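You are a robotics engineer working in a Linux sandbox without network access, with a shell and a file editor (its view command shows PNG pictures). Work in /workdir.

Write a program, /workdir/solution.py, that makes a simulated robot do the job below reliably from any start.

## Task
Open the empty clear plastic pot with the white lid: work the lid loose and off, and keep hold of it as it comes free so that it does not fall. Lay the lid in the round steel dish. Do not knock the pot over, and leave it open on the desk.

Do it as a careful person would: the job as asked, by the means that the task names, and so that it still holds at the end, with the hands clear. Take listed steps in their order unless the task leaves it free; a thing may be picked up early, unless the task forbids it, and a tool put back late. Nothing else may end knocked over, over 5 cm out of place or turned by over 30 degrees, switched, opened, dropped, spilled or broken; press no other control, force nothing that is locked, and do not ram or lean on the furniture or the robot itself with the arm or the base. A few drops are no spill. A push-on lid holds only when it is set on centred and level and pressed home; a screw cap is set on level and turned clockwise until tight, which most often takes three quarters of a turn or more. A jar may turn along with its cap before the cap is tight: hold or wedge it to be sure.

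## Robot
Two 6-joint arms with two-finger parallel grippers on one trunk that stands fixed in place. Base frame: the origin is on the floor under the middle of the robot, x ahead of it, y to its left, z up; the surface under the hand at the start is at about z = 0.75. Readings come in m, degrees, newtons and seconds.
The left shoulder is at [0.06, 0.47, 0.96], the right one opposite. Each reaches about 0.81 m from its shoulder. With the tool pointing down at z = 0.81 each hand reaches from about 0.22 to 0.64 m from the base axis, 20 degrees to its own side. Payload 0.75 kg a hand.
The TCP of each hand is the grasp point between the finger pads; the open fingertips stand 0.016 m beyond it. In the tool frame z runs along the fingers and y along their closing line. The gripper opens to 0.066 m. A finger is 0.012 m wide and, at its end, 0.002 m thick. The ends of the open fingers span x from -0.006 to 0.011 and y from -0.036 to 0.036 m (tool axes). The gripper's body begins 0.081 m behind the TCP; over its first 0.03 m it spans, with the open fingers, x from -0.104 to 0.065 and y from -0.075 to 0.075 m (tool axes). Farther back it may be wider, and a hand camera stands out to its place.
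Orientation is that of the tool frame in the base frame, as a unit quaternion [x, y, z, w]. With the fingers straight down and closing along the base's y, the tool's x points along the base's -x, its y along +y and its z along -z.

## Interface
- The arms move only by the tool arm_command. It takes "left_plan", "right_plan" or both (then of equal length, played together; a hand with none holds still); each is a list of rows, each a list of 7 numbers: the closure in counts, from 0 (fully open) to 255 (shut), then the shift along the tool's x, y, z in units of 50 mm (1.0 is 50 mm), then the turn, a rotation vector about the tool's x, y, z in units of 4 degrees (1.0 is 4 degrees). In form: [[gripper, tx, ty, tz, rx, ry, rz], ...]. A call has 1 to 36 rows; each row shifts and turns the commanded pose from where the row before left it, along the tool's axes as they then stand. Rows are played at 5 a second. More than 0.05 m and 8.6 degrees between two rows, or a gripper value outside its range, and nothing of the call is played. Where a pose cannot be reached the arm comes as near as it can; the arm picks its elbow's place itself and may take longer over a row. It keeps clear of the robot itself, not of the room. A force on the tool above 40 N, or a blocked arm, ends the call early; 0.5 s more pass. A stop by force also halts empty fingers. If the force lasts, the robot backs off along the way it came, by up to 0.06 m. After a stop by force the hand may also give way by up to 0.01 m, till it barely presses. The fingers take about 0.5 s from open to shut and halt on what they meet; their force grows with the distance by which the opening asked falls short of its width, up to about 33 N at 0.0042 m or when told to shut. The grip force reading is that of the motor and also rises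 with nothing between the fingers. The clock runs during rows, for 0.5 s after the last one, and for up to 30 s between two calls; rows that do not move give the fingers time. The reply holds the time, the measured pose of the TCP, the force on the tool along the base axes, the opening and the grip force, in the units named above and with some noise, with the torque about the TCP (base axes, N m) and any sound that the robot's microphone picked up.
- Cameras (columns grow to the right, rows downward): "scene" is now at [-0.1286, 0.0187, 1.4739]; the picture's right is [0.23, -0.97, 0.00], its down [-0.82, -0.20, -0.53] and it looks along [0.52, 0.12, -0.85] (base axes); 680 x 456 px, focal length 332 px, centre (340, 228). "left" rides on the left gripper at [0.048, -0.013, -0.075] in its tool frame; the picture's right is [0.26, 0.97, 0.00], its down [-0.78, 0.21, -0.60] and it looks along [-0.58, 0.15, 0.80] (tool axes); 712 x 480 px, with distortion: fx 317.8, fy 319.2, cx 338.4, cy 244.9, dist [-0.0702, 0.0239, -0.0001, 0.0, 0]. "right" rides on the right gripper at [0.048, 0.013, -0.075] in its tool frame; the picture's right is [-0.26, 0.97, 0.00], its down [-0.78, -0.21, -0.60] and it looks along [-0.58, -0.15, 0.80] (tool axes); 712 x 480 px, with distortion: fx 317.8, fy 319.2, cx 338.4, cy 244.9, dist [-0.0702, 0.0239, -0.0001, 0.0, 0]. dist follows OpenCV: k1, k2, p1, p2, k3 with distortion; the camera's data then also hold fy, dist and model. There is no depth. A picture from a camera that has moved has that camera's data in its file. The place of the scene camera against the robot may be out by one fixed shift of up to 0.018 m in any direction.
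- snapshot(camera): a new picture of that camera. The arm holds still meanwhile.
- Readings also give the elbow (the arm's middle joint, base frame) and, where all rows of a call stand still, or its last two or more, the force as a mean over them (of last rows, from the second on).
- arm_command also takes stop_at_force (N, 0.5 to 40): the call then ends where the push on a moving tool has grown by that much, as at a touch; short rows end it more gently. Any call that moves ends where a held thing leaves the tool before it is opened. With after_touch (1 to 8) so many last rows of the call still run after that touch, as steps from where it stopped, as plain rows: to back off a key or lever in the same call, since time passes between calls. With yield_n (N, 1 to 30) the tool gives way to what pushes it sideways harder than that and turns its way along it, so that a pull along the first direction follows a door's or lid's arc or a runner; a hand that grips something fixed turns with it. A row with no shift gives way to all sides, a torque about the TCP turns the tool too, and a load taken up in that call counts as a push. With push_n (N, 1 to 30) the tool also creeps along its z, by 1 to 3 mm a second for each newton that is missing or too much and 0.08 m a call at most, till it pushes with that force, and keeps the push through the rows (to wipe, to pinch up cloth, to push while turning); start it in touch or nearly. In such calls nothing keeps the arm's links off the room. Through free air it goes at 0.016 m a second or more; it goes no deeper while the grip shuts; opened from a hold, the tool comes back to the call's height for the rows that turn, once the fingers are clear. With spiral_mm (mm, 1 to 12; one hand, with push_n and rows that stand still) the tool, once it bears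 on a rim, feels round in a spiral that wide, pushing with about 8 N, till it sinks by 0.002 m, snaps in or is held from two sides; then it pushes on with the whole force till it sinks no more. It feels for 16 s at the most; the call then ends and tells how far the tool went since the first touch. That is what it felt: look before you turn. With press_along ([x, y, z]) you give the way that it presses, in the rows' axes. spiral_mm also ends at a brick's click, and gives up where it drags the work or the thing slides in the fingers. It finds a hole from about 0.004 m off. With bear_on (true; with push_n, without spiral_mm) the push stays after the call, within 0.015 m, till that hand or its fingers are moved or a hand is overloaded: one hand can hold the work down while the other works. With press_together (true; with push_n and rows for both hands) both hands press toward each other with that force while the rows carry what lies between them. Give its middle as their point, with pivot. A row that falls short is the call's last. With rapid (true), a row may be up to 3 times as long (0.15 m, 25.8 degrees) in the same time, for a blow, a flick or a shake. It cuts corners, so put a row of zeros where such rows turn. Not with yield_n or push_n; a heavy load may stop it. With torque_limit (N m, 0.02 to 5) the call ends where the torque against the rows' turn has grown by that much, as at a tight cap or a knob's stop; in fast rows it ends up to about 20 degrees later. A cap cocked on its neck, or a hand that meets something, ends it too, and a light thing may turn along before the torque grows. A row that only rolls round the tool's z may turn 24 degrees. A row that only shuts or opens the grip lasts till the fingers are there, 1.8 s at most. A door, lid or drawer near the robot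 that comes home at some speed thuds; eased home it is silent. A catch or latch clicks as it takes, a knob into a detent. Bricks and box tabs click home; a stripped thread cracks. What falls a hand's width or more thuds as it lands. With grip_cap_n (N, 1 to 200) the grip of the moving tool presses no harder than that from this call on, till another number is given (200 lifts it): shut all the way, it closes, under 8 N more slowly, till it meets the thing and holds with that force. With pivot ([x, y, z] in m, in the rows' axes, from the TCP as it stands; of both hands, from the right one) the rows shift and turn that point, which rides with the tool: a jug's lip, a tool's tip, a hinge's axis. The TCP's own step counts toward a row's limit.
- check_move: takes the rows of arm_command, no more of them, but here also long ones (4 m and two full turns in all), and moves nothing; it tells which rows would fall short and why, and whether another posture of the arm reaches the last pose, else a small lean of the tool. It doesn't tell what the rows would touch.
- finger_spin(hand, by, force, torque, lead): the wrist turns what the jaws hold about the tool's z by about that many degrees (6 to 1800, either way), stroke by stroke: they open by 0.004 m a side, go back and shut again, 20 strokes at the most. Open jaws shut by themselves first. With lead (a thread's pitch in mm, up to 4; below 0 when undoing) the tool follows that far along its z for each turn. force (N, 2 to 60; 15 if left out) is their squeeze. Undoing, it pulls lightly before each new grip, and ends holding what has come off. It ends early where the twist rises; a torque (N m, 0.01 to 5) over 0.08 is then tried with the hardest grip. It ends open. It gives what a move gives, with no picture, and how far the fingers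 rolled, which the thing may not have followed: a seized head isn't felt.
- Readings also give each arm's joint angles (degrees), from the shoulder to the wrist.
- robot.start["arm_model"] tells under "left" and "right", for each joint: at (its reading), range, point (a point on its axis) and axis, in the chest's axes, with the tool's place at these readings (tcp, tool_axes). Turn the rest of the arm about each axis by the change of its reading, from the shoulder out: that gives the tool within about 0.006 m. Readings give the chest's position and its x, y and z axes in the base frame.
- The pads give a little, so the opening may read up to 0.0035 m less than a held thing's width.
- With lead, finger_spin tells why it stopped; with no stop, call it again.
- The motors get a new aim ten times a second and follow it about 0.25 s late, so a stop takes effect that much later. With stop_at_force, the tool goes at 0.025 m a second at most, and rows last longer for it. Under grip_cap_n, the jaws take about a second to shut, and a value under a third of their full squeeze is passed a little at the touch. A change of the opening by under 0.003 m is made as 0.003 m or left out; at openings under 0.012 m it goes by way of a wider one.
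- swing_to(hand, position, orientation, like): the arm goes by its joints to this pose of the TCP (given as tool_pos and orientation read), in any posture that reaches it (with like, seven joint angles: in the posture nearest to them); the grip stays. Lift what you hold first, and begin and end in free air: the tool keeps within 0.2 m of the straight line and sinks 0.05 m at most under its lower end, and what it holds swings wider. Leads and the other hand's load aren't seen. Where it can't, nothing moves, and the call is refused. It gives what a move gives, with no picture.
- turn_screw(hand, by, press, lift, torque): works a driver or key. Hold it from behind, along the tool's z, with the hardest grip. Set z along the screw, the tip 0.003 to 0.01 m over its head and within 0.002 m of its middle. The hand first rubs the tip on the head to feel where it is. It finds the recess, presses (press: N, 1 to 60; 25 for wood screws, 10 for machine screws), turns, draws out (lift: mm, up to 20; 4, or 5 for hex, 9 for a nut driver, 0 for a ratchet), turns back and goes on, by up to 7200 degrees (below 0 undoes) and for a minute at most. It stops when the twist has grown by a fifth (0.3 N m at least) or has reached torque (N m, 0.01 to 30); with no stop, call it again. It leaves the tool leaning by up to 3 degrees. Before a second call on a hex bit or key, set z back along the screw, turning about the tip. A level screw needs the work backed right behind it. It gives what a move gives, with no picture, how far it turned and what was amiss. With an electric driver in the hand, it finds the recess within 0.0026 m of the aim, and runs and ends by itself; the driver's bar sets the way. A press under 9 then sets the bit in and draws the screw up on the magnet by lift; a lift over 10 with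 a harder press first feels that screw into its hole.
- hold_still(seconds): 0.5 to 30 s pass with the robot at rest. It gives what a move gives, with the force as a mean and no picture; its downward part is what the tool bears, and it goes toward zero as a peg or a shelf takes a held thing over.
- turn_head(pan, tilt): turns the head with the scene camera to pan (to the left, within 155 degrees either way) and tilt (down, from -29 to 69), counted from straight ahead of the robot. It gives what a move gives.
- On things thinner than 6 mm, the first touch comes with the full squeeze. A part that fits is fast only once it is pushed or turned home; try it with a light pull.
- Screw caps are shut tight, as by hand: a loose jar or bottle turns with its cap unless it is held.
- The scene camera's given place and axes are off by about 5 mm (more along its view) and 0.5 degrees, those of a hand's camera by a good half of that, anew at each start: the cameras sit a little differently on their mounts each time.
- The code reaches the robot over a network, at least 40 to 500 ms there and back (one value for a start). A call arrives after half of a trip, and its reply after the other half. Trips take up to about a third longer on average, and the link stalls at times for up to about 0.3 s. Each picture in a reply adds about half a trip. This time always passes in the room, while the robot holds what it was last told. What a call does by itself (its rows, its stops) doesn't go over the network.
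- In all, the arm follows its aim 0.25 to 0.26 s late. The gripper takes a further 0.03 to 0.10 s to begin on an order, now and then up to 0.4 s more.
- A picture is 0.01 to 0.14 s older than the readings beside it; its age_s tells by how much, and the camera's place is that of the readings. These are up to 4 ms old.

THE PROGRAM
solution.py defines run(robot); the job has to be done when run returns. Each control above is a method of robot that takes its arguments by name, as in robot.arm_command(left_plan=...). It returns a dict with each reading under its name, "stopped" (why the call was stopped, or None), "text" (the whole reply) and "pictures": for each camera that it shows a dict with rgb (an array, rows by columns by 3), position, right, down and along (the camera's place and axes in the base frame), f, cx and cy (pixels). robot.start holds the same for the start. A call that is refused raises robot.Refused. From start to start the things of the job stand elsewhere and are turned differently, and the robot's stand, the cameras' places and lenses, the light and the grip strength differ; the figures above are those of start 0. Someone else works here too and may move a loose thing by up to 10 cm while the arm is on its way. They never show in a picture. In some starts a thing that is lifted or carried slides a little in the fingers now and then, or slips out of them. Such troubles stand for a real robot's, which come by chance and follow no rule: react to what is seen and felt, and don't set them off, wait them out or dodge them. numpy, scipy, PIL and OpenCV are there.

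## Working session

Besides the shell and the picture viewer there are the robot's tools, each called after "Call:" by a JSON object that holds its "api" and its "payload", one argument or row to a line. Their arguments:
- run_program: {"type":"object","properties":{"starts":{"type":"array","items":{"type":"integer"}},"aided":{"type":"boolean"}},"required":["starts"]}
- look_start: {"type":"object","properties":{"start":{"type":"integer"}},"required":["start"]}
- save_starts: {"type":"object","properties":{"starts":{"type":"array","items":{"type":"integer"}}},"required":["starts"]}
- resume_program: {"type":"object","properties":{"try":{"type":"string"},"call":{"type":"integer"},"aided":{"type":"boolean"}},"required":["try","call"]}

Start 0 reads:
clock: 0.0
left_tool_pos: [0.3333, 0.2536, 1.114]
left_orientation: [0.001, 1.0, 0.003, -0.004]
left_contact_force: [-0.1, -0.1, -0.4]
left_ft_torque: [-0.02, 0.01, -0.01]
left_opening: 0.066
left_grip_force: 0.0
left_joint angles: [38.4, -0.8, 0.0, 80.6, -0.1, 100.8, 38.3]
left_elbow: [0.104, 0.4358, 1.2611]
right_tool_pos: [0.35, -0.0536, 1.0279]
right_orientation: [0.0, 1.0, -0.005, -0.004]
right_contact_force: [1.2, 1.2, 1.1]
right_ft_torque: [-0.05, 0.05, 0.0]
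right_opening: 0.066
right_grip_force: 0.0
right_joint angles: [55.1, 33.2, 0.0, 47.4, 0.1, 100.2, 55.0]
right_elbow: [0.182, -0.2941, 1.1792]
chest position: [-0.0001, 0.0, 0.9601]
chest axes: [[1.0, -0.0002, 0.0], [0.0002, 1.0, 0.0], [0.0, 0.0, 1.0]]
head pan, tilt: [13.4, 57.8]
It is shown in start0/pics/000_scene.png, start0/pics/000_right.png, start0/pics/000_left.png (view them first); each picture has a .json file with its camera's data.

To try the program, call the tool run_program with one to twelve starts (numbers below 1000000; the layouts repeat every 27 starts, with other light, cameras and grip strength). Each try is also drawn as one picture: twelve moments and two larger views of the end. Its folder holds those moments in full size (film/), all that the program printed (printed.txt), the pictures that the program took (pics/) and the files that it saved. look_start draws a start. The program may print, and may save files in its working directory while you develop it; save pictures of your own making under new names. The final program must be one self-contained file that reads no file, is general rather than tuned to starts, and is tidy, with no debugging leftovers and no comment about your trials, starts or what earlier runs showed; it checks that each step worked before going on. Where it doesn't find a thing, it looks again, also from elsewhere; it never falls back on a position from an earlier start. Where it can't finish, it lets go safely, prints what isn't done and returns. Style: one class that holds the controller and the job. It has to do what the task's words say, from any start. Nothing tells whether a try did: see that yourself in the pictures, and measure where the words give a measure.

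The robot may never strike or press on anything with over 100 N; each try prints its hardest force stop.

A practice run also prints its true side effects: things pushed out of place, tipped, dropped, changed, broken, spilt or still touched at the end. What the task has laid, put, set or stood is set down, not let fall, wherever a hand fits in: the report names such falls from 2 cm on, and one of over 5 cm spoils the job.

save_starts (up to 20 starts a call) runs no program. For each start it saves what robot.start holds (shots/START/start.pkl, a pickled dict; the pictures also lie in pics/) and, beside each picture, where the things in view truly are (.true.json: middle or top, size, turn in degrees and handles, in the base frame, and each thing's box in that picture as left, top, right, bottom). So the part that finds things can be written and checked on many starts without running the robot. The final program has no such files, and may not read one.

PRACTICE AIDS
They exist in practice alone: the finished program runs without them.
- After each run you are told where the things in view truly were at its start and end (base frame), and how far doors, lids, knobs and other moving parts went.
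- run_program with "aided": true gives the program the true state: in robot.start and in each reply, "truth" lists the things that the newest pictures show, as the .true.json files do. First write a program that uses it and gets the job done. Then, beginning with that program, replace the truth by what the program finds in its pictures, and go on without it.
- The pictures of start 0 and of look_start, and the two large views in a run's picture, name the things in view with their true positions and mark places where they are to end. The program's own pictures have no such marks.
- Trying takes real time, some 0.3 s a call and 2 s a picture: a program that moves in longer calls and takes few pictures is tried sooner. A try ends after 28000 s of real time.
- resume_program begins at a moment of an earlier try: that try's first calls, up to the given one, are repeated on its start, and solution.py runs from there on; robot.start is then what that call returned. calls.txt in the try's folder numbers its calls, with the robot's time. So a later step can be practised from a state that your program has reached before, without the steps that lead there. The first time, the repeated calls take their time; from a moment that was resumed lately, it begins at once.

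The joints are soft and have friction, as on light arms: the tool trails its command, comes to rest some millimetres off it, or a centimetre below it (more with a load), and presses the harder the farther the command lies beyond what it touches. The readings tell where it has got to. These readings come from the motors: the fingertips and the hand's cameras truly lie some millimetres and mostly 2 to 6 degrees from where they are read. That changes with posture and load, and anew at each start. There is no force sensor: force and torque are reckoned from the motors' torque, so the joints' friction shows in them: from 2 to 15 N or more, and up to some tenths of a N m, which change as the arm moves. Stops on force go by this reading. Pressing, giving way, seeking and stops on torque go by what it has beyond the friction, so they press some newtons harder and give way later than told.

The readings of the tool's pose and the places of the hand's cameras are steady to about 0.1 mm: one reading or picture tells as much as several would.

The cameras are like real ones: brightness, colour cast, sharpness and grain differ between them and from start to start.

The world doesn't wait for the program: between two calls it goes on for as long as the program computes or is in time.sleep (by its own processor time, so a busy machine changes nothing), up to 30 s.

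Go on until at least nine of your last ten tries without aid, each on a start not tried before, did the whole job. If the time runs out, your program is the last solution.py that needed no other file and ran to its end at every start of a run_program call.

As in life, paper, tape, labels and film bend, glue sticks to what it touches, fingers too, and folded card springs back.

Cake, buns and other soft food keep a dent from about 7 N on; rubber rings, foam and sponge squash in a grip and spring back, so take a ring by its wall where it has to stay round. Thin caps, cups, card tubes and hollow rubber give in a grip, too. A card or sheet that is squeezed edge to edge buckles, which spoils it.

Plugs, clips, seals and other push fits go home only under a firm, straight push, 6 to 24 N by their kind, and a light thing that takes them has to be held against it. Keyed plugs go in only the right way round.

```bash
cd /workdir; ls -laR . | head -50; cat start0/pics/*.json; nproc; python3 -c "import cv2, scipy, numpy; print(cv2.__version__, scipy.__version__, numpy.__version__)"
```

```text
.:
total 16
drwxr-xr-x  4 agent agent 4096 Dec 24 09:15 .
drwxr-xr-x 22 root  root  4096 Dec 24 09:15 ..
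drwxr-xr-x  2 agent agent 4096 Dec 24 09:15 pics
drwxr-xr-x  3 agent agent 4096 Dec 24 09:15 start0

./pics:
total 8
drwxr-xr-x 2 agent agent 4096 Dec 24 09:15 .
drwxr-xr-x 4 agent agent 4096 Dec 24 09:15 ..

./start0:
total 12
drwxr-xr-x 3 agent agent 4096 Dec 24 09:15 .
drwxr-xr-x 4 agent agent 4096 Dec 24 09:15 ..
drwxr-xr-x 2 agent agent 4096 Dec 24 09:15 pics

./start0/pics:
total 1432
drwxr-xr-x 2 agent agent   4096 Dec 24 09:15 .
drwxr-xr-x 3 agent agent   4096 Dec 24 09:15 ..
-rw-r--r-- 1 agent agent    273 Jan  1  1970 000_left.json
-rw-r--r-- 1 agent agent 420581 Jan  1  1970 000_left.png
-rw-r--r-- 1 agent agent    276 Jan  1  1970 000_right.json
-rw-r--r-- 1 agent agent 545922 Jan  1  1970 000_right.png
-rw-r--r-- 1 agent agent    198 Jan  1  1970 000_scene.json
-rw-r--r-- 1 agent agent 473310 Jan  1  1970 000_scene.png
{"position": [0.2853, 0.2404, 1.189], "right": [-0.2539, 0.9672, 0.0086], "down": [0.7804, 0.1996, 0.5926], "along": [0.5714, 0.1571, -0.8054], "f": 317.8, "cx": 338.4, "cy": 244.9, "fy": 319.2, "dist": [-0.0702, 0.0239, -0.0001, 0.0, 0], "model": "radial", "age_s": 0.023}{"position": [0.3025, -0.0398, 1.1032], "right": [0.2562, 0.9666, -0.012], "down": [0.7803, -0.1994, 0.5927], "along": [0.5706, -0.1613, -0.8053], "f": 317.8, "cx": 338.4, "cy": 244.9, "fy": 319.2, "dist": [-0.0702, 0.0239, -0.0001, 0.0, 0], "model": "radial", "age_s": 0.039}{"position": [-0.1286, 0.0187, 1.4739], "right": [0.2318, -0.9728, 0.0], "down": [-0.8234, -0.1962, -0.5325], "along": [0.518, 0.1234, -0.8464], "f": 332.5, "cx": 340.0, "cy": 228.0, "age_s": 0.031}2
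4.12.0 1.16.1 2.3.5
```

View /workdir/start0/pics/000_scene.png

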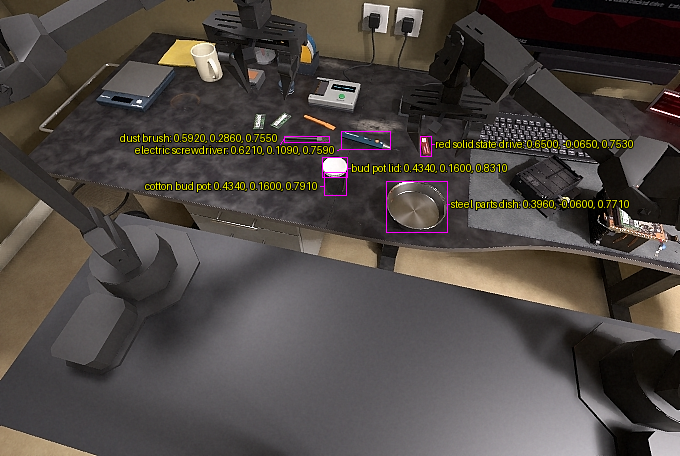

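View /workdir/start0/pics/000_right.png

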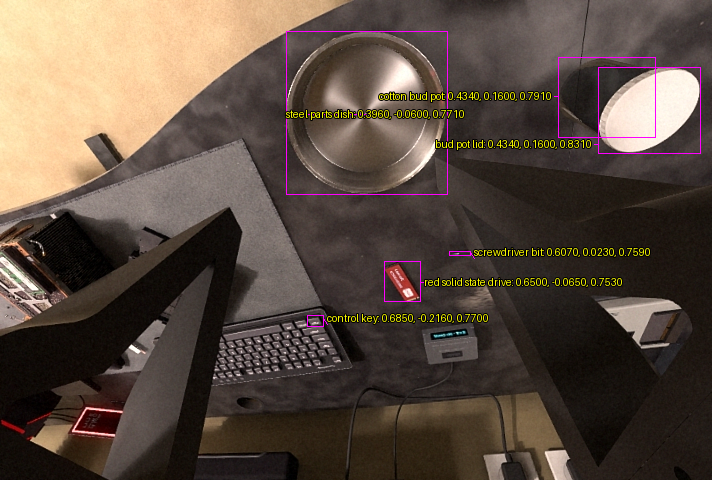

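View /workdir/start0/pics/000_left.png

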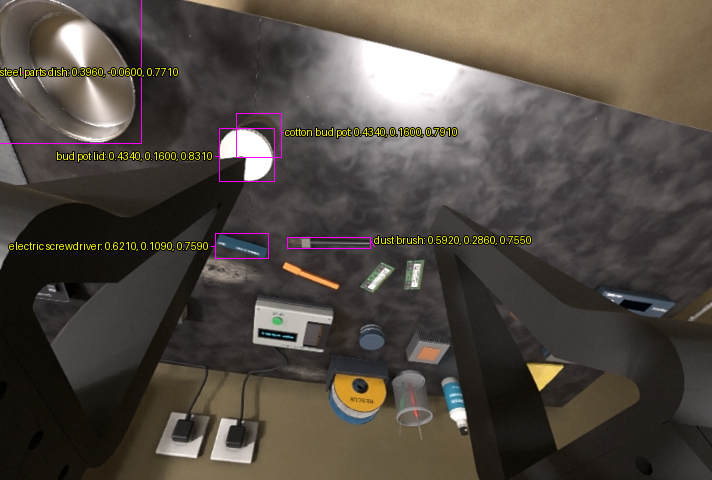

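Call:
{"api": "save_starts", "payload": {
  "starts": [0,1,2,3,4,5,6,7,8,9,10,11,12,13,14,15,16,17,18,19]
}}

```text
shots/0: start.pkl, pics/000_scene.true.json, pics/000_right.true.json, pics/000_left.true.json
shots/1: start.pkl, pics/000_scene.true.json, pics/000_right.true.json, pics/000_left.true.json
shots/2: start.pkl, pics/000_scene.true.json, pics/000_right.true.json, pics/000_left.true.json
shots/3: start.pkl, pics/000_scene.true.json, pics/000_right.true.json, pics/000_left.true.json
shots/4: start.pkl, pics/000_scene.true.json, pics/000_right.true.json, pics/000_left.true.json
shots/5: start.pkl, pics/000_scene.true.json, pics/000_right.true.json, pics/000_left.true.json
shots/6: start.pkl, pics/000_scene.true.json, pics/000_right.true.json, pics/000_left.true.json
shots/7: start.pkl, pics/000_scene.true.json, pics/000_right.true.json, pics/000_left.true.json
shots/8: start.pkl, pics/000_scene.true.json, pics/000_right.true.json, pics/000_left.true.json
shots/9: start.pkl, pics/000_scene.true.json, pics/000_right.true.json, pics/000_left.true.json
shots/10: start.pkl, pics/000_scene.true.json, pics/000_right.true.json, pics/000_left.true.json
shots/11: start.pkl, pics/000_scene.true.json, pics/000_right.true.json, pics/000_left.true.json
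shots/12: start.pkl, pics/000_scene.true.json, pics/000_right.true.json, pics/000_left.true.json
shots/13: start.pkl, pics/000_scene.true.json, pics/000_right.true.json, pics/000_left.true.json
shots/14: start.pkl, pics/000_scene.true.json, pics/000_right.true.json, pics/000_left.true.json
shots/15: start.pkl, pics/000_scene.true.json, pics/000_right.true.json, pics/000_left.true.json
shots/16: start.pkl, pics/000_scene.true.json, pics/000_right.true.json, pics/000_left.true.json
shots/17: start.pkl, pics/000_scene.true.json, pics/000_right.true.json, pics/000_left.true.json
shots/18: start.pkl, pics/000_scene.true.json, pics/000_right.true.json, pics/000_left.true.json
shots/19: start.pkl, pics/000_scene.true.json, pics/000_right.true.json, pics/000_left.true.json
```

Call:
{"api": "save_starts", "payload": {
  "starts": [20,21,22,23,24,25,26]
}}

```text
shots/20: start.pkl, pics/000_scene.true.json, pics/000_right.true.json, pics/000_left.true.json
shots/21: start.pkl, pics/000_scene.true.json, pics/000_right.true.json, pics/000_left.true.json
shots/22: start.pkl, pics/000_scene.true.json, pics/000_right.true.json, pics/000_left.true.json
shots/23: start.pkl, pics/000_scene.true.json, pics/000_right.true.json, pics/000_left.true.json
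shots/24: start.pkl, pics/000_scene.true.json, pics/000_right.true.json, pics/000_left.true.json
shots/25: start.pkl, pics/000_scene.true.json, pics/000_right.true.json, pics/000_left.true.json
shots/26: start.pkl, pics/000_scene.true.json, pics/000_right.true.json, pics/000_left.true.json
```

```bash
cd /workdir; ls shots/0/pics; cat shots/0/pics/000_scene.true.json; echo; python3 -c "
import pickle,pprint
s=pickle.load(open('shots/0/start.pkl','rb'))
for k,v in s.items():
    if k=='pictures':
        for c,p in v.items(): print(c,{a:(b if a!='rgb' else b.shape) for a,b in p.items()})
    else: print(k,':',v)
"
python3 -c "
import json,pickle
for i in range(27):
    s=pickle.load(open(f'shots/{i}/start.pkl','rb'))
    print(i, s['left_tool_pos'], s['right_tool_pos'], s['head pan, tilt'], s['chest position'])
    seen={}
    for c in ['scene','left','right']:
        t=json.load(open(f'shots/{i}/pics/000_{c}.true.json'))
        print(c,t if i==-1 else '',end='')
    print()
"
```

```text
000_left.json
000_left.png
000_left.true.json
000_right.json
000_right.png
000_right.true.json
000_scene.json
000_scene.png
000_scene.true.json
{"time_s": 0.0, "things": [{"name": "cotton bud pot", "centre": [0.434, 0.16, 0.791], "size": [0.056, 0.056, 0.082], "yaw": -126.0, "tilt": 0, "foot_top_z": [0.75, 0.832], "box": [324, 172, 346, 195]}, {"name": "dish", "top": [0.396, -0.06, 0.764], "size": [0.094, 0.094], "yaw": 78.0}, {"name": "steel parts dish", "centre": [0.396, -0.06, 0.771], "size": [0.15, 0.146, 0.042], "yaw": 78.0, "tilt": 0, "foot_top_z": [0.75, 0.792], "box": [386, 181, 447, 232]}, {"name": "bud pot lid", "centre": [0.434, 0.16, 0.831], "size": [0.062, 0.061, 0.009], "yaw": -126.0, "tilt": 0, "foot_top_z": [0.826, 0.835], "box": [322, 157, 347, 177]}, {"name": "screwdriver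 bit", "centre": [0.607, 0.023, 0.759], "moves": "turns", "axis": [0.16, 0.99, 0.0], "pivot": [0.609, 0.034, 0.759], "now": 0.0, "shut_open": [0.0, 360.0]}, {"name": "red solid state drive", "centre": [0.65, -0.065, 0.753], "size": [0.022, 0.006, 0.08], "yaw": 104.0, "tilt": 90, "foot_top_z": [0.75, 0.756], "box": [420, 136, 431, 156]}, {"name": "electric screwdriver", "centre": [0.621, 0.109, 0.759], "size": [0.152, 0.021, 0.018], "yaw": -99.0, "tilt": 0, "foot_top_z": [0.75, 0.768], "box": [341, 131, 390, 149]}, {"name": "dust brush", "centre": [0.592, 0.286, 0.755], "size": [0.138, 0.02, 0.01], "yaw": -79.0, "tilt": 0, "foot_top_z": [0.75, 0.76], "box": [284, 136, 329, 142]}, {"name": "control key", "centre": [0.685, -0.216, 0.77], "handles": [[0.685, -0.216, 0.772]], "moves": "slides", "axis": [0.0, 0.0, -1.0], "now": -0.0, "shut_open": [0.0, 0.003]}]}
stopped : None
text : clock: 0.0
left_tool_pos: [0.3333, 0.2536, 1.114]
left_orientation: [0.001, 1.0, 0.003, -0.004]
left_contact_force: [-0.1, -0.1, -0.4]
left_ft_torque: [-0.02, 0.01, -0.01]
left_opening: 0.066
left_grip_force: 0.0
left_joint angles: [38.4, -0.8, 0.0, 80.6, -0.1, 100.8, 38.3]
left_elbow: [0.104, 0.4358, 1.2611]
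right_tool_pos: [0.35, -0.0536, 1.0279]
right_orientation: [0.0, 1.0, -0.005, -0.004]
right_contact_force: [1.2, 1.2, 1.1]
right_ft_torque: [-0.05, 0.05, 0.0]
right_opening: 0.066
right_grip_force: 0.0
right_joint angles: [55.1, 33.2, 0.0, 47.4, 0.1, 100.2, 55.0]
right_elbow: [0.182, -0.2941, 1.1792]
chest position: [-0.0001, 0.0, 0.9601]
chest axes: [[1.0, -0.0002, 0.0], [0.0002, 1.0, 0.0], [0.0, 0.0, 1.0]]
head pan, tilt: [13.4, 57.8]
clock : 0.0
left_tool_pos : [0.3333, 0.2536, 1.114]
left_orientation : [0.001, 1.0, 0.003, -0.004]
left_contact_force : [-0.1, -0.1, -0.4]
left_ft_torque : [-0.02, 0.01, -0.01]
left_opening : 0.066
left_grip_force : 0.0
left_joint angles : [38.4, -0.8, 0.0, 80.6, -0.1, 100.8, 38.3]
left_elbow : [0.104, 0.4358, 1.2611]
right_tool_pos : [0.35, -0.0536, 1.0279]
right_orientation : [0.0, 1.0, -0.005, -0.004]
right_contact_force : [1.2, 1.2, 1.1]
right_ft_torque : [-0.05, 0.05, 0.0]
right_opening : 0.066
right_grip_force : 0.0
right_joint angles : [55.1, 33.2, 0.0, 47.4, 0.1, 100.2, 55.0]
right_elbow : [0.182, -0.2941, 1.1792]
chest position : [-0.0001, 0.0, 0.9601]
chest axes : [[1.0, -0.0002, 0.0], [0.0002, 1.0, 0.0], [0.0, 0.0, 1.0]]
head pan, tilt : [13.4, 57.8]
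scene {'position': array([-0.1286,  0.0187,  1.4739]), 'right': array([ 0.2318, -0.9728,  0.    ]), 'down': array([-0.8234, -0.1962, -0.5325]), 'along': array([ 0.518 ,  0.1234, -0.8464]), 'f': 332.5, 'cx': 340.0, 'cy': 228.0, 'age_s': 0.031, 'rgb': (456, 680, 3)}
right {'position': array([ 0.3025, -0.0398,  1.1032]), 'right': array([ 0.2562,  0.9666, -0.012 ]), 'down': array([ 0.7803, -0.1994,  0.5927]), 'along': array([ 0.5706, -0.1613, -0.8053]), 'f': 317.8, 'cx': 338.4, 'cy': 244.9, 'fy': 319.2, 'dist': array([-0.0702,  0.0239, -0.0001,  0.    ,  0.    ]), 'model': 'radial', 'age_s': 0.039, 'rgb': (480, 712, 3)}
left {'position': array([0.2853, 0.2404, 1.189 ]), 'right': array([-0.2539,  0.9672,  0.0086]), 'down': array([0.7804, 0.1996, 0.5926]), 'along': array([ 0.5714,  0.1571, -0.8054]), 'f': 317.8, 'cx': 338.4, 'cy': 244.9, 'fy': 319.2, 'dist': array([-0.0702,  0.0239, -0.0001,  0.    ,  0.    ]), 'model': 'radial', 'age_s': 0.023, 'rgb': (480, 712, 3)}
arm_model : {'left': {'at': [38.41, -0.78, 0.0, 80.63, -0.08, 100.77, 38.27], 'range': [[-175.0, 175.0], [-104.0, 70.0], [0.0, 0.0], [2.0, 178.0], [-175.0, 175.0], [-105.0, 126.0], [-175.0, 175.0]], 'point': [[0.06, 0.47, -0.048], [0.06, 0.47, 0.0], [0.06, 0.47, 0.0], [0.1034, 0.4356, 0.3008], [0.2577, 0.3132, 0.336], [0.3349, 0.2521, 0.3537], [0.3341, 0.2529, 0.2489]], 'axis': [[0.0, 0.0, -1.0], [0.6212, 0.7836, 0.0], [0.0, 0.0, 0.0], [0.6212, 0.7836, 0.0], [-0.7713, 0.6115, -0.1763], [0.6211, 0.7838, 0.0013], [0.0077, -0.0078, 0.9999]], 'slides': [False, False, False, False, False, False, False], 'tcp': [0.3334, 0.2537, 0.1539], 'tool_axes': [[-1.0, 0.0013, 0.0069], [0.0014, 1.0, 0.0078], [-0.0069, 0.0078, -0.9999]]}, 'right': {'at': [55.12, 33.17, 0.0, 47.37, 0.07, 100.18, 55.05], 'range': [[-175.0, 175.0], [-104.0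, 70.0], [0.0, 0.0], [2.0, 178.0], [-175.0, 175.0], [-105.0, 126.0], [-175.0, 175.0]], 'point': [[0.06, -0.47, -0.0481], [0.06, -0.47, 0.0], [0.06, -0.47, 0.0], [0.1824, -0.2944, 0.2185], [0.2952, -0.1326, 0.2514], [0.3516, -0.0517, 0.2678], [0.3507, -0.0527, 0.1631]], 'axis': [[0.0, 0.0, 1.0], [-0.8204, 0.5718, 0.0], [0.0, 0.0, 0.0], [-0.8204, 0.5718, 0.0], [0.564, 0.8093, 0.1643], [-0.8205, 0.5716, 0.0013], [-0.0083, -0.0096, -0.9999]], 'slides': [False, False, False, False, False, False, False], 'tcp': [0.35, -0.0536, 0.0681], 'tool_axes': [[-1.0, -0.0008, 0.0075], [-0.0008, 1.0, -0.0096], [-0.0075, -0.0096, -0.9999]]}}
0 [0.3333, 0.2536, 1.114] [0.35, -0.0536, 1.0279] [13.4, 57.8] [-0.0001, 0.0, 0.9601]
scene left right 
1 [0.3401, 0.098, 0.9818] [0.3231, -0.145, 1.0343] [13.5, 57.8] [0.0001, -0.0001, 0.9599]
scene left right 
2 [0.3702, 0.2463, 1.0516] [0.3493, -0.0545, 0.9813] [-13.6, 62.8] [-0.0002, -0.0, 0.96]
scene left right 
3 [0.4543, 0.2912, 1.0033] [0.3415, -0.0914, 0.9823] [-7.9, 62.0] [-0.0, 0.0, 0.9602]
scene left right 
4 [0.3699, 0.2526, 1.0652] [0.3418, -0.0927, 1.0392] [-20.7, 56.5] [-0.0002, 0.0001, 0.9602]
scene left right 
5 [0.3217, 0.1478, 1.0476] [0.2701, -0.1056, 1.0805] [-23.2, 44.7] [-0.0001, -0.0001, 0.9598]
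scene left right 
6 [0.3616, 0.21, 1.0077] [0.3473, -0.0698, 1.0241] [16.2, 34.5] [-0.0002, 0.0001, 0.9599]
scene left right 
7 [0.3084, 0.1732, 1.0728] [0.3857, -0.1607, 0.9821] [-25.5, 59.8] [0.0001, 0.0, 0.9601]
scene left right 
8 [0.3478, 0.2335, 1.054] [0.3533, -0.0192, 0.981] [21.9, 48.4] [-0.0, -0.0001, 0.9602]
scene left right 
9 [0.3481, 0.2326, 1.0382] [0.3532, -0.018, 0.981] [6.7, 45.5] [0.0001, -0.0001, 0.9601]
scene left right 
10 [0.3399, 0.0984, 0.982] [0.2644, -0.1183, 1.0699] [2.2, 58.0] [0.0002, -0.0, 0.9598]
scene left right 
11 [0.3433, 0.0871, 0.9821] [0.3118, -0.1682, 1.1076] [-9.2, 54.2] [0.0001, -0.0001, 0.9601]
scene left right 
12 [0.3603, 0.213, 1.0563] [0.2797, -0.0756, 1.0727] [6.4, 45.3] [0.0002, 0.0001, 0.9598]
scene left right 
13 [0.3263, 0.2616, 1.0724] [0.3483, -0.0626, 0.9819] [-1.9, 59.1] [0.0, -0.0001, 0.9602]
scene left right 
14 [0.3632, 0.2076, 1.0295] [0.3413, -0.0928, 1.0414] [2.6, 49.0] [0.0001, -0.0, 0.9601]
scene left right 
15 [0.3091, 0.1729, 1.0666] [0.3396, -0.0986, 1.01] [-6.1, 45.8] [-0.0, -0.0, 0.9599]
scene left right 
16 [0.4029, 0.2661, 1.0484] [0.3411, -0.0948, 1.0163] [14.0, 55.0] [-0.0001, -0.0, 0.96]
scene left right 
17 [0.3373, 0.2482, 1.0708] [0.3473, -0.0696, 1.0141] [-8.7, 55.1] [0.0001, 0.0, 0.9599]
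scene left right 
18 [0.3128, 0.7289, 0.9727] [0.2699, -0.1052, 1.0763] [-16.7, 44.5] [-0.0002, -0.0, 0.9601]
scene left right 
19 [0.4044, 0.4115, 1.0166] [0.354, 0.0001, 0.9805] [1.7, 61.0] [0.0, -0.0, 0.9599]
scene left right 
20 [0.3274, 0.2612, 1.0821] [0.3535, -0.0184, 0.9799] [-3.1, 56.2] [-0.0001, 0.0001, 0.9599]
scene left right 
21 [0.3995, 0.2564, 1.0495] [0.2861, -0.0481, 1.048] [7.2, 61.3] [-0.0, 0.0, 0.9601]
scene left right 
22 [0.2953, 0.1962, 1.0941] [0.3451, -0.0775, 0.9819] [16.3, 56.9] [-0.0002, -0.0, 0.9599]
scene left right 
23 [0.2642, 0.1193, 1.069] [0.269, -0.1081, 1.0798] [1.4, 51.8] [0.0002, -0.0, 0.9599]
scene left right 
24 [0.3911, 0.2813, 1.0433] [0.343, -0.0873, 1.0306] [20.7, 56.4] [-0.0, -0.0001, 0.9599]
scene left right 
25 [0.2776, 0.084, 1.0632] [0.3284, -0.1323, 1.0073] [-22.3, 41.0] [-0.0, 0.0002, 0.96]
scene left right 
26 [0.3967, 0.2313, 1.0135] [0.3414, -0.0942, 1.0039] [7.6, 41.4] [0.0001, -0.0001, 0.9599]
scene left right 
```

```bash
cd /workdir; python3 -c "
import json,pickle
for i in range(27):
    s=pickle.load(open(f'shots/{i}/start.pkl','rb'))
    seen={}
    for c in ['scene','left','right']:
        t=json.load(open(f'shots/{i}/pics/000_{c}.true.json'))
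        for th in t['things']: seen[th['name']]=th
    p=seen.get('cotton bud pot');l=seen.get('bud pot lid');d=seen.get('steel parts dish');dd=seen.get('dish')
    print(i,p['centre'],p['size'],p['yaw'],'| lid',l['size'],l['foot_top_z'],l['yaw'],'| dish',d['centre'],d['size'],d['foot_top_z'],dd['top'][2],dd['size'][0])
    print('     ',[(k,v['centre'][:2]) for k,v in seen.items() if k not in ('cotton bud pot','bud pot lid','steel parts dish','dish')])
"
python3 -c "
from PIL import Image
for k in range(3):
    M=Image.new('RGB',(680*3,456*3))
    for j in range(9):
        M.paste(Image.open(f'shots/{k*9+j}/pics/000_scene.png'),((j%3)*680,(j//3)*456))
    M.save(f'/tmp/m{k}.png')
"
```

```text
0 [0.434, 0.16, 0.791] [0.056, 0.056, 0.082] -126.0 | lid [0.062, 0.061, 0.009] [0.826, 0.835] -126.0 | dish [0.396, -0.06, 0.771] [0.15, 0.146, 0.042] [0.75, 0.792] 0.764 0.094
      [('screwdriver bit', [0.607, 0.023]), ('red solid state drive', [0.65, -0.065]), ('electric screwdriver', [0.621, 0.109]), ('dust brush', [0.592, 0.286]), ('control key', [0.685, -0.216])]
1 [0.424, 0.022, 0.791] [0.056, 0.056, 0.082] 53.0 | lid [0.062, 0.061, 0.009] [0.826, 0.835] 53.0 | dish [0.477, -0.154, 0.771] [0.15, 0.146, 0.042] [0.75, 0.792] 0.764 0.094
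      [('dust brush', [0.592, 0.186]), ('unscrew key', [0.619, -0.003]), ('tighten key', [0.615, -0.024]), ('electric screwdriver', [0.621, 0.009]), ('screwdriver bit', [0.607, -0.077]), ('paste spreader', [0.675, 0.17]), ('red solid state drive', [0.65, -0.165]), ('spare memory module', [0.655, 0.29])]
2 [0.497, 0.164, 0.791] [0.056, 0.056, 0.082] 48.0 | lid [0.062, 0.061, 0.009] [0.826, 0.835] 48.0 | dish [0.482, -0.018, 0.771] [0.15, 0.146, 0.042] [0.75, 0.792] 0.764 0.094
      [('screwdriver bit', [0.607, 0.023]), ('tighten key', [0.615, 0.076]), ('dust brush', [0.592, 0.286]), ('unscrew key', [0.619, 0.097]), ('red solid state drive', [0.65, -0.065]), ('electric screwdriver', [0.621, 0.109]), ('paste spreader', [0.675, 0.27]), ('control key', [0.685, -0.216]), ('spare memory module', [0.655, 0.39]), ('menu key', [0.687, -0.24]), ('shift key', [0.705, -0.224])]
3 [0.405, 0.09, 0.791] [0.056, 0.056, 0.082] -69.0 | lid [0.062, 0.061, 0.009] [0.826, 0.835] -69.0 | dish [0.364, -0.09, 0.771] [0.15, 0.146, 0.042] [0.75, 0.792] 0.764 0.094
      [('dust brush', [0.592, 0.186]), ('returned memory module', [0.635, 0.355]), ('spare memory module', [0.655, 0.29]), ('screwdriver bit', [0.607, -0.077]), ('paste spreader', [0.675, 0.17]), ('tighten key', [0.615, -0.024]), ('unscrew key', [0.619, -0.003]), ('electric screwdriver', [0.621, 0.009]), ('red solid state drive', [0.65, -0.165]), ('test key', [0.773, 0.12]), ('paste pot lid', [0.81, 0.32]), ('thermal paste pot', [0.81, 0.32])]
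4 [0.454, 0.116, 0.791] [0.056, 0.056, 0.082] 19.0 | lid [0.062, 0.061, 0.009] [0.826, 0.835] 19.0 | dish [0.464, -0.091, 0.771] [0.15, 0.146, 0.042] [0.75, 0.792] 0.764 0.094
      [('dust brush', [0.642, 0.236]), ('screwdriver bit', [0.657, -0.027]), ('tighten key', [0.665, 0.026]), ('unscrew key', [0.669, 0.047])]
5 [0.429, 0.119, 0.791] [0.056, 0.056, 0.082] 85.0 | lid [0.062, 0.061, 0.009] [0.826, 0.835] 85.0 | dish [0.487, -0.103, 0.771] [0.15, 0.146, 0.042] [0.75, 0.792] 0.764 0.094
      [('dust brush', [0.592, 0.186]), ('unscrew key', [0.619, -0.003]), ('electric screwdriver', [0.621, 0.009]), ('tighten key', [0.615, -0.024])]
6 [0.545, 0.143, 0.791] [0.056, 0.056, 0.082] 61.0 | lid [0.062, 0.061, 0.009] [0.826, 0.835] 61.0 | dish [0.529, -0.061, 0.771] [0.15, 0.146, 0.042] [0.75, 0.792] 0.764 0.094
      [('dust brush', [0.642, 0.236]), ('screwdriver bit', [0.657, -0.027]), ('tighten key', [0.665, 0.026]), ('unscrew key', [0.669, 0.047]), ('electric screwdriver', [0.671, 0.059]), ('paste spreader', [0.725, 0.22]), ('red solid state drive', [0.7, -0.115]), ('spare memory module', [0.705, 0.34])]
7 [0.43, 0.062, 0.791] [0.056, 0.056, 0.082] 168.0 | lid [0.062, 0.061, 0.009] [0.826, 0.835] 168.0 | dish [0.354, -0.086, 0.771] [0.15, 0.146, 0.042] [0.75, 0.792] 0.764 0.094
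      [('screwdriver bit', [0.557, -0.077]), ('red solid state drive', [0.6, -0.165]), ('electric screwdriver', [0.571, 0.009]), ('control key', [0.635, -0.316]), ('menu key', [0.637, -0.34]), ('shift key', [0.655, -0.325]), ('alt key', [0.638, -0.364]), ('caps key', [0.674, -0.319]), ('z key', [0.656, -0.355]), ('dust brush', [0.542, 0.186]), ('a key', [0.675, -0.345]), ('tab key', [0.692, -0.315])]
8 [0.331, 0.176, 0.791] [0.056, 0.056, 0.082] 127.0 | lid [0.062, 0.061, 0.009] [0.826, 0.835] 127.0 | dish [0.434, -0.045, 0.771] [0.15, 0.146, 0.042] [0.75, 0.792] 0.764 0.094
      [('screwdriver bit', [0.557, -0.027]), ('tighten key', [0.565, 0.026]), ('unscrew key', [0.569, 0.047]), ('electric screwdriver', [0.571, 0.059]), ('red solid state drive', [0.6, -0.115]), ('dust brush', [0.542, 0.236]), ('paste spreader', [0.625, 0.22]), ('spare memory module', [0.605, 0.34]), ('returned memory module', [0.585, 0.405]), ('control key', [0.635, -0.266]), ('menu key', [0.637, -0.29])]
9 [0.521, 0.23, 0.791] [0.056, 0.056, 0.082] -113.0 | lid [0.062, 0.061, 0.009] [0.826, 0.835] -113.0 | dish [0.539, -0.044, 0.771] [0.15, 0.146, 0.042] [0.75, 0.792] 0.764 0.094
      [('screwdriver bit', [0.657, 0.023]), ('tighten key', [0.665, 0.076]), ('unscrew key', [0.669, 0.097]), ('electric screwdriver', [0.671, 0.109]), ('dust brush', [0.642, 0.286]), ('red solid state drive', [0.7, -0.065])]
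10 [0.451, 0.032, 0.791] [0.056, 0.056, 0.082] 80.0 | lid [0.062, 0.061, 0.009] [0.826, 0.835] 80.0 | dish [0.407, -0.172, 0.771] [0.15, 0.146, 0.042] [0.75, 0.792] 0.764 0.094
      [('dust brush', [0.592, 0.186]), ('unscrew key', [0.619, -0.003]), ('tighten key', [0.615, -0.024]), ('electric screwdriver', [0.621, 0.009]), ('screwdriver bit', [0.607, -0.077]), ('paste spreader', [0.675, 0.17]), ('spare memory module', [0.655, 0.29])]
11 [0.489, -0.015, 0.791] [0.056, 0.056, 0.082] 144.0 | lid [0.062, 0.061, 0.009] [0.826, 0.835] 144.0 | dish [0.484, -0.164, 0.771] [0.15, 0.146, 0.042] [0.75, 0.792] 0.764 0.094
      [('dust brush', [0.592, 0.186]), ('unscrew key', [0.619, -0.003]), ('tighten key', [0.615, -0.024]), ('electric screwdriver', [0.621, 0.009]), ('screwdriver bit', [0.607, -0.077]), ('paste spreader', [0.675, 0.17]), ('spare memory module', [0.655, 0.29])]
12 [0.361, 0.132, 0.791] [0.056, 0.056, 0.082] 110.0 | lid [0.062, 0.061, 0.009] [0.826, 0.835] 110.0 | dish [0.371, -0.093, 0.771] [0.15, 0.146, 0.042] [0.75, 0.792] 0.764 0.094
      [('dust brush', [0.542, 0.286]), ('electric screwdriver', [0.571, 0.109]), ('paste spreader', [0.625, 0.27]), ('spare memory module', [0.605, 0.39]), ('red solid state drive', [0.6, -0.065])]
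13 [0.363, 0.134, 0.791] [0.056, 0.056, 0.082] -149.0 | lid [0.062, 0.061, 0.009] [0.826, 0.835] -149.0 | dish [0.422, 0.0, 0.771] [0.15, 0.146, 0.042] [0.75, 0.792] 0.764 0.094
      [('screwdriver bit', [0.607, 0.023]), ('tighten key', [0.615, 0.076]), ('red solid state drive', [0.65, -0.065]), ('electric screwdriver', [0.621, 0.109]), ('dust brush', [0.592, 0.286]), ('control key', [0.685, -0.216]), ('menu key', [0.687, -0.24]), ('shift key', [0.705, -0.225]), ('aerial lead', [0.406, -0.48]), ('alt key', [0.688, -0.264]), ('power supply', [0.553, -0.404])]
14 [0.513, 0.148, 0.791] [0.056, 0.056, 0.082] 91.0 | lid [0.062, 0.061, 0.009] [0.826, 0.835] 91.0 | dish [0.479, -0.152, 0.771] [0.15, 0.146, 0.042] [0.75, 0.792] 0.764 0.094
      [('dust brush', [0.642, 0.186]), ('screwdriver bit', [0.657, -0.077]), ('tighten key', [0.665, -0.024]), ('unscrew key', [0.669, -0.003]), ('electric screwdriver', [0.671, 0.009]), ('spare memory module', [0.705, 0.29]), ('returned memory module', [0.685, 0.355])]
15 [0.416, 0.133, 0.791] [0.056, 0.056, 0.082] -1.0 | lid [0.062, 0.061, 0.009] [0.826, 0.835] -1.0 | dish [0.409, -0.114, 0.771] [0.15, 0.146, 0.042] [0.75, 0.792] 0.764 0.094
      [('screwdriver bit', [0.657, -0.077]), ('tighten key', [0.665, -0.024]), ('unscrew key', [0.669, -0.003]), ('electric screwdriver', [0.671, 0.009]), ('red solid state drive', [0.7, -0.165])]
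16 [0.433, 0.197, 0.791] [0.056, 0.056, 0.082] -150.0 | lid [0.062, 0.061, 0.009] [0.826, 0.835] -150.0 | dish [0.37, -0.103, 0.771] [0.15, 0.146, 0.042] [0.75, 0.792] 0.764 0.094
      [('dust brush', [0.592, 0.236]), ('screwdriver bit', [0.607, -0.027]), ('tighten key', [0.615, 0.026]), ('spare memory module', [0.655, 0.34]), ('returned memory module', [0.635, 0.405]), ('unscrew key', [0.619, 0.047]), ('paste spreader', [0.675, 0.22]), ('red solid state drive', [0.65, -0.115]), ('electric screwdriver', [0.621, 0.059])]
17 [0.475, 0.188, 0.791] [0.056, 0.056, 0.082] -175.0 | lid [0.062, 0.061, 0.009] [0.826, 0.835] -175.0 | dish [0.477, -0.096, 0.771] [0.15, 0.146, 0.042] [0.75, 0.792] 0.764 0.094
      [('screwdriver bit', [0.657, 0.023]), ('tighten key', [0.665, 0.076]), ('red solid state drive', [0.7, -0.065]), ('dust brush', [0.642, 0.286])]
18 [0.503, 0.105, 0.791] [0.056, 0.056, 0.082] -50.0 | lid [0.062, 0.061, 0.009] [0.826, 0.835] -50.0 | dish [0.478, -0.137, 0.771] [0.15, 0.146, 0.042] [0.75, 0.792] 0.764 0.094
      [('scale tare key', [0.608, 0.798]), ('parcel scale', [0.69, 0.86])]
19 [0.361, 0.209, 0.791] [0.056, 0.056, 0.082] -48.0 | lid [0.062, 0.061, 0.009] [0.826, 0.835] -48.0 | dish [0.373, -0.037, 0.771] [0.15, 0.146, 0.042] [0.75, 0.792] 0.764 0.094
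      [('screwdriver bit', [0.557, 0.023]), ('tighten key', [0.565, 0.076]), ('unscrew key', [0.569, 0.097]), ('returned memory module', [0.585, 0.455]), ('dust brush', [0.542, 0.286]), ('electric screwdriver', [0.571, 0.109]), ('spare memory module', [0.605, 0.39]), ('red solid state drive', [0.6, -0.065]), ('paste spreader', [0.625, 0.27]), ('control key', [0.635, -0.216]), ('menu key', [0.637, -0.24]), ('paste pot lid', [0.76, 0.42])]
20 [0.568, 0.243, 0.791] [0.056, 0.056, 0.082] 14.0 | lid [0.062, 0.061, 0.009] [0.826, 0.835] 14.0 | dish [0.429, -0.045, 0.771] [0.15, 0.146, 0.042] [0.75, 0.792] 0.764 0.094
      [('screwdriver bit', [0.657, 0.023]), ('tighten key', [0.665, 0.076]), ('unscrew key', [0.669, 0.097]), ('electric screwdriver', [0.671, 0.109]), ('red solid state drive', [0.7, -0.065])]
21 [0.409, 0.184, 0.791] [0.056, 0.056, 0.082] -82.0 | lid [0.062, 0.061, 0.009] [0.826, 0.835] -82.0 | dish [0.462, -0.087, 0.771] [0.15, 0.146, 0.042] [0.75, 0.792] 0.764 0.094
      [('dust brush', [0.592, 0.236]), ('spare memory module', [0.655, 0.34]), ('paste spreader', [0.675, 0.22]), ('returned memory module', [0.635, 0.405]), ('unscrew key', [0.619, 0.047]), ('electric screwdriver', [0.621, 0.059]), ('tighten key', [0.615, 0.026]), ('screwdriver bit', [0.607, -0.027])]
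22 [0.513, 0.147, 0.791] [0.056, 0.056, 0.082] 6.0 | lid [0.062, 0.061, 0.009] [0.826, 0.835] 6.0 | dish [0.464, -0.033, 0.771] [0.15, 0.146, 0.042] [0.75, 0.792] 0.764 0.094
      [('screwdriver bit', [0.657, -0.027]), ('tighten key', [0.665, 0.026]), ('unscrew key', [0.669, 0.047]), ('electric screwdriver', [0.671, 0.059]), ('red solid state drive', [0.7, -0.115])]
23 [0.522, 0.036, 0.791] [0.056, 0.056, 0.082] 164.0 | lid [0.062, 0.061, 0.009] [0.826, 0.835] 164.0 | dish [0.439, -0.141, 0.771] [0.15, 0.146, 0.042] [0.75, 0.792] 0.764 0.094
      []
24 [0.344, 0.205, 0.791] [0.056, 0.056, 0.082] -58.0 | lid [0.062, 0.061, 0.009] [0.826, 0.835] -58.0 | dish [0.403, -0.141, 0.771] [0.15, 0.146, 0.042] [0.75, 0.792] 0.764 0.094
      [('dust brush', [0.592, 0.236]), ('screwdriver bit', [0.607, -0.027]), ('tighten key', [0.615, 0.026]), ('spare memory module', [0.655, 0.34]), ('returned memory module', [0.635, 0.405]), ('paste spreader', [0.675, 0.22]), ('red solid state drive', [0.65, -0.115]), ('electric screwdriver', [0.621, 0.059])]
25 [0.436, 0.052, 0.791] [0.056, 0.056, 0.082] 55.0 | lid [0.062, 0.061, 0.009] [0.826, 0.835] 55.0 | dish [0.458, -0.12, 0.771] [0.15, 0.146, 0.042] [0.75, 0.792] 0.764 0.094
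      [('screwdriver bit', [0.607, -0.027]), ('tighten key', [0.615, 0.026]), ('red solid state drive', [0.65, -0.115]), ('unscrew key', [0.619, 0.047]), ('short flex cable', [0.421, -0.528]), ('electric screwdriver', [0.621, 0.059]), ('aerial lead', [0.406, -0.53]), ('control key', [0.685, -0.266])]
26 [0.495, 0.091, 0.791] [0.056, 0.056, 0.082] -91.0 | lid [0.062, 0.061, 0.009] [0.826, 0.835] -91.0 | dish [0.394, -0.082, 0.771] [0.15, 0.146, 0.042] [0.75, 0.792] 0.764 0.094
      [('dust brush', [0.592, 0.286]), ('electric screwdriver', [0.621, 0.109]), ('paste spreader', [0.675, 0.27]), ('red solid state drive', [0.65, -0.065]), ('spare memory module', [0.655, 0.39]), ('short flex cable', [0.421, -0.478]), ('aerial lead', [0.406, -0.48]), ('returned memory module', [0.635, 0.455]), ('control key', [0.685, -0.216]), ('power supply', [0.553, -0.404]), ('menu key', [0.687, -0.24]), ('test key', [0.773, 0.22])]
```

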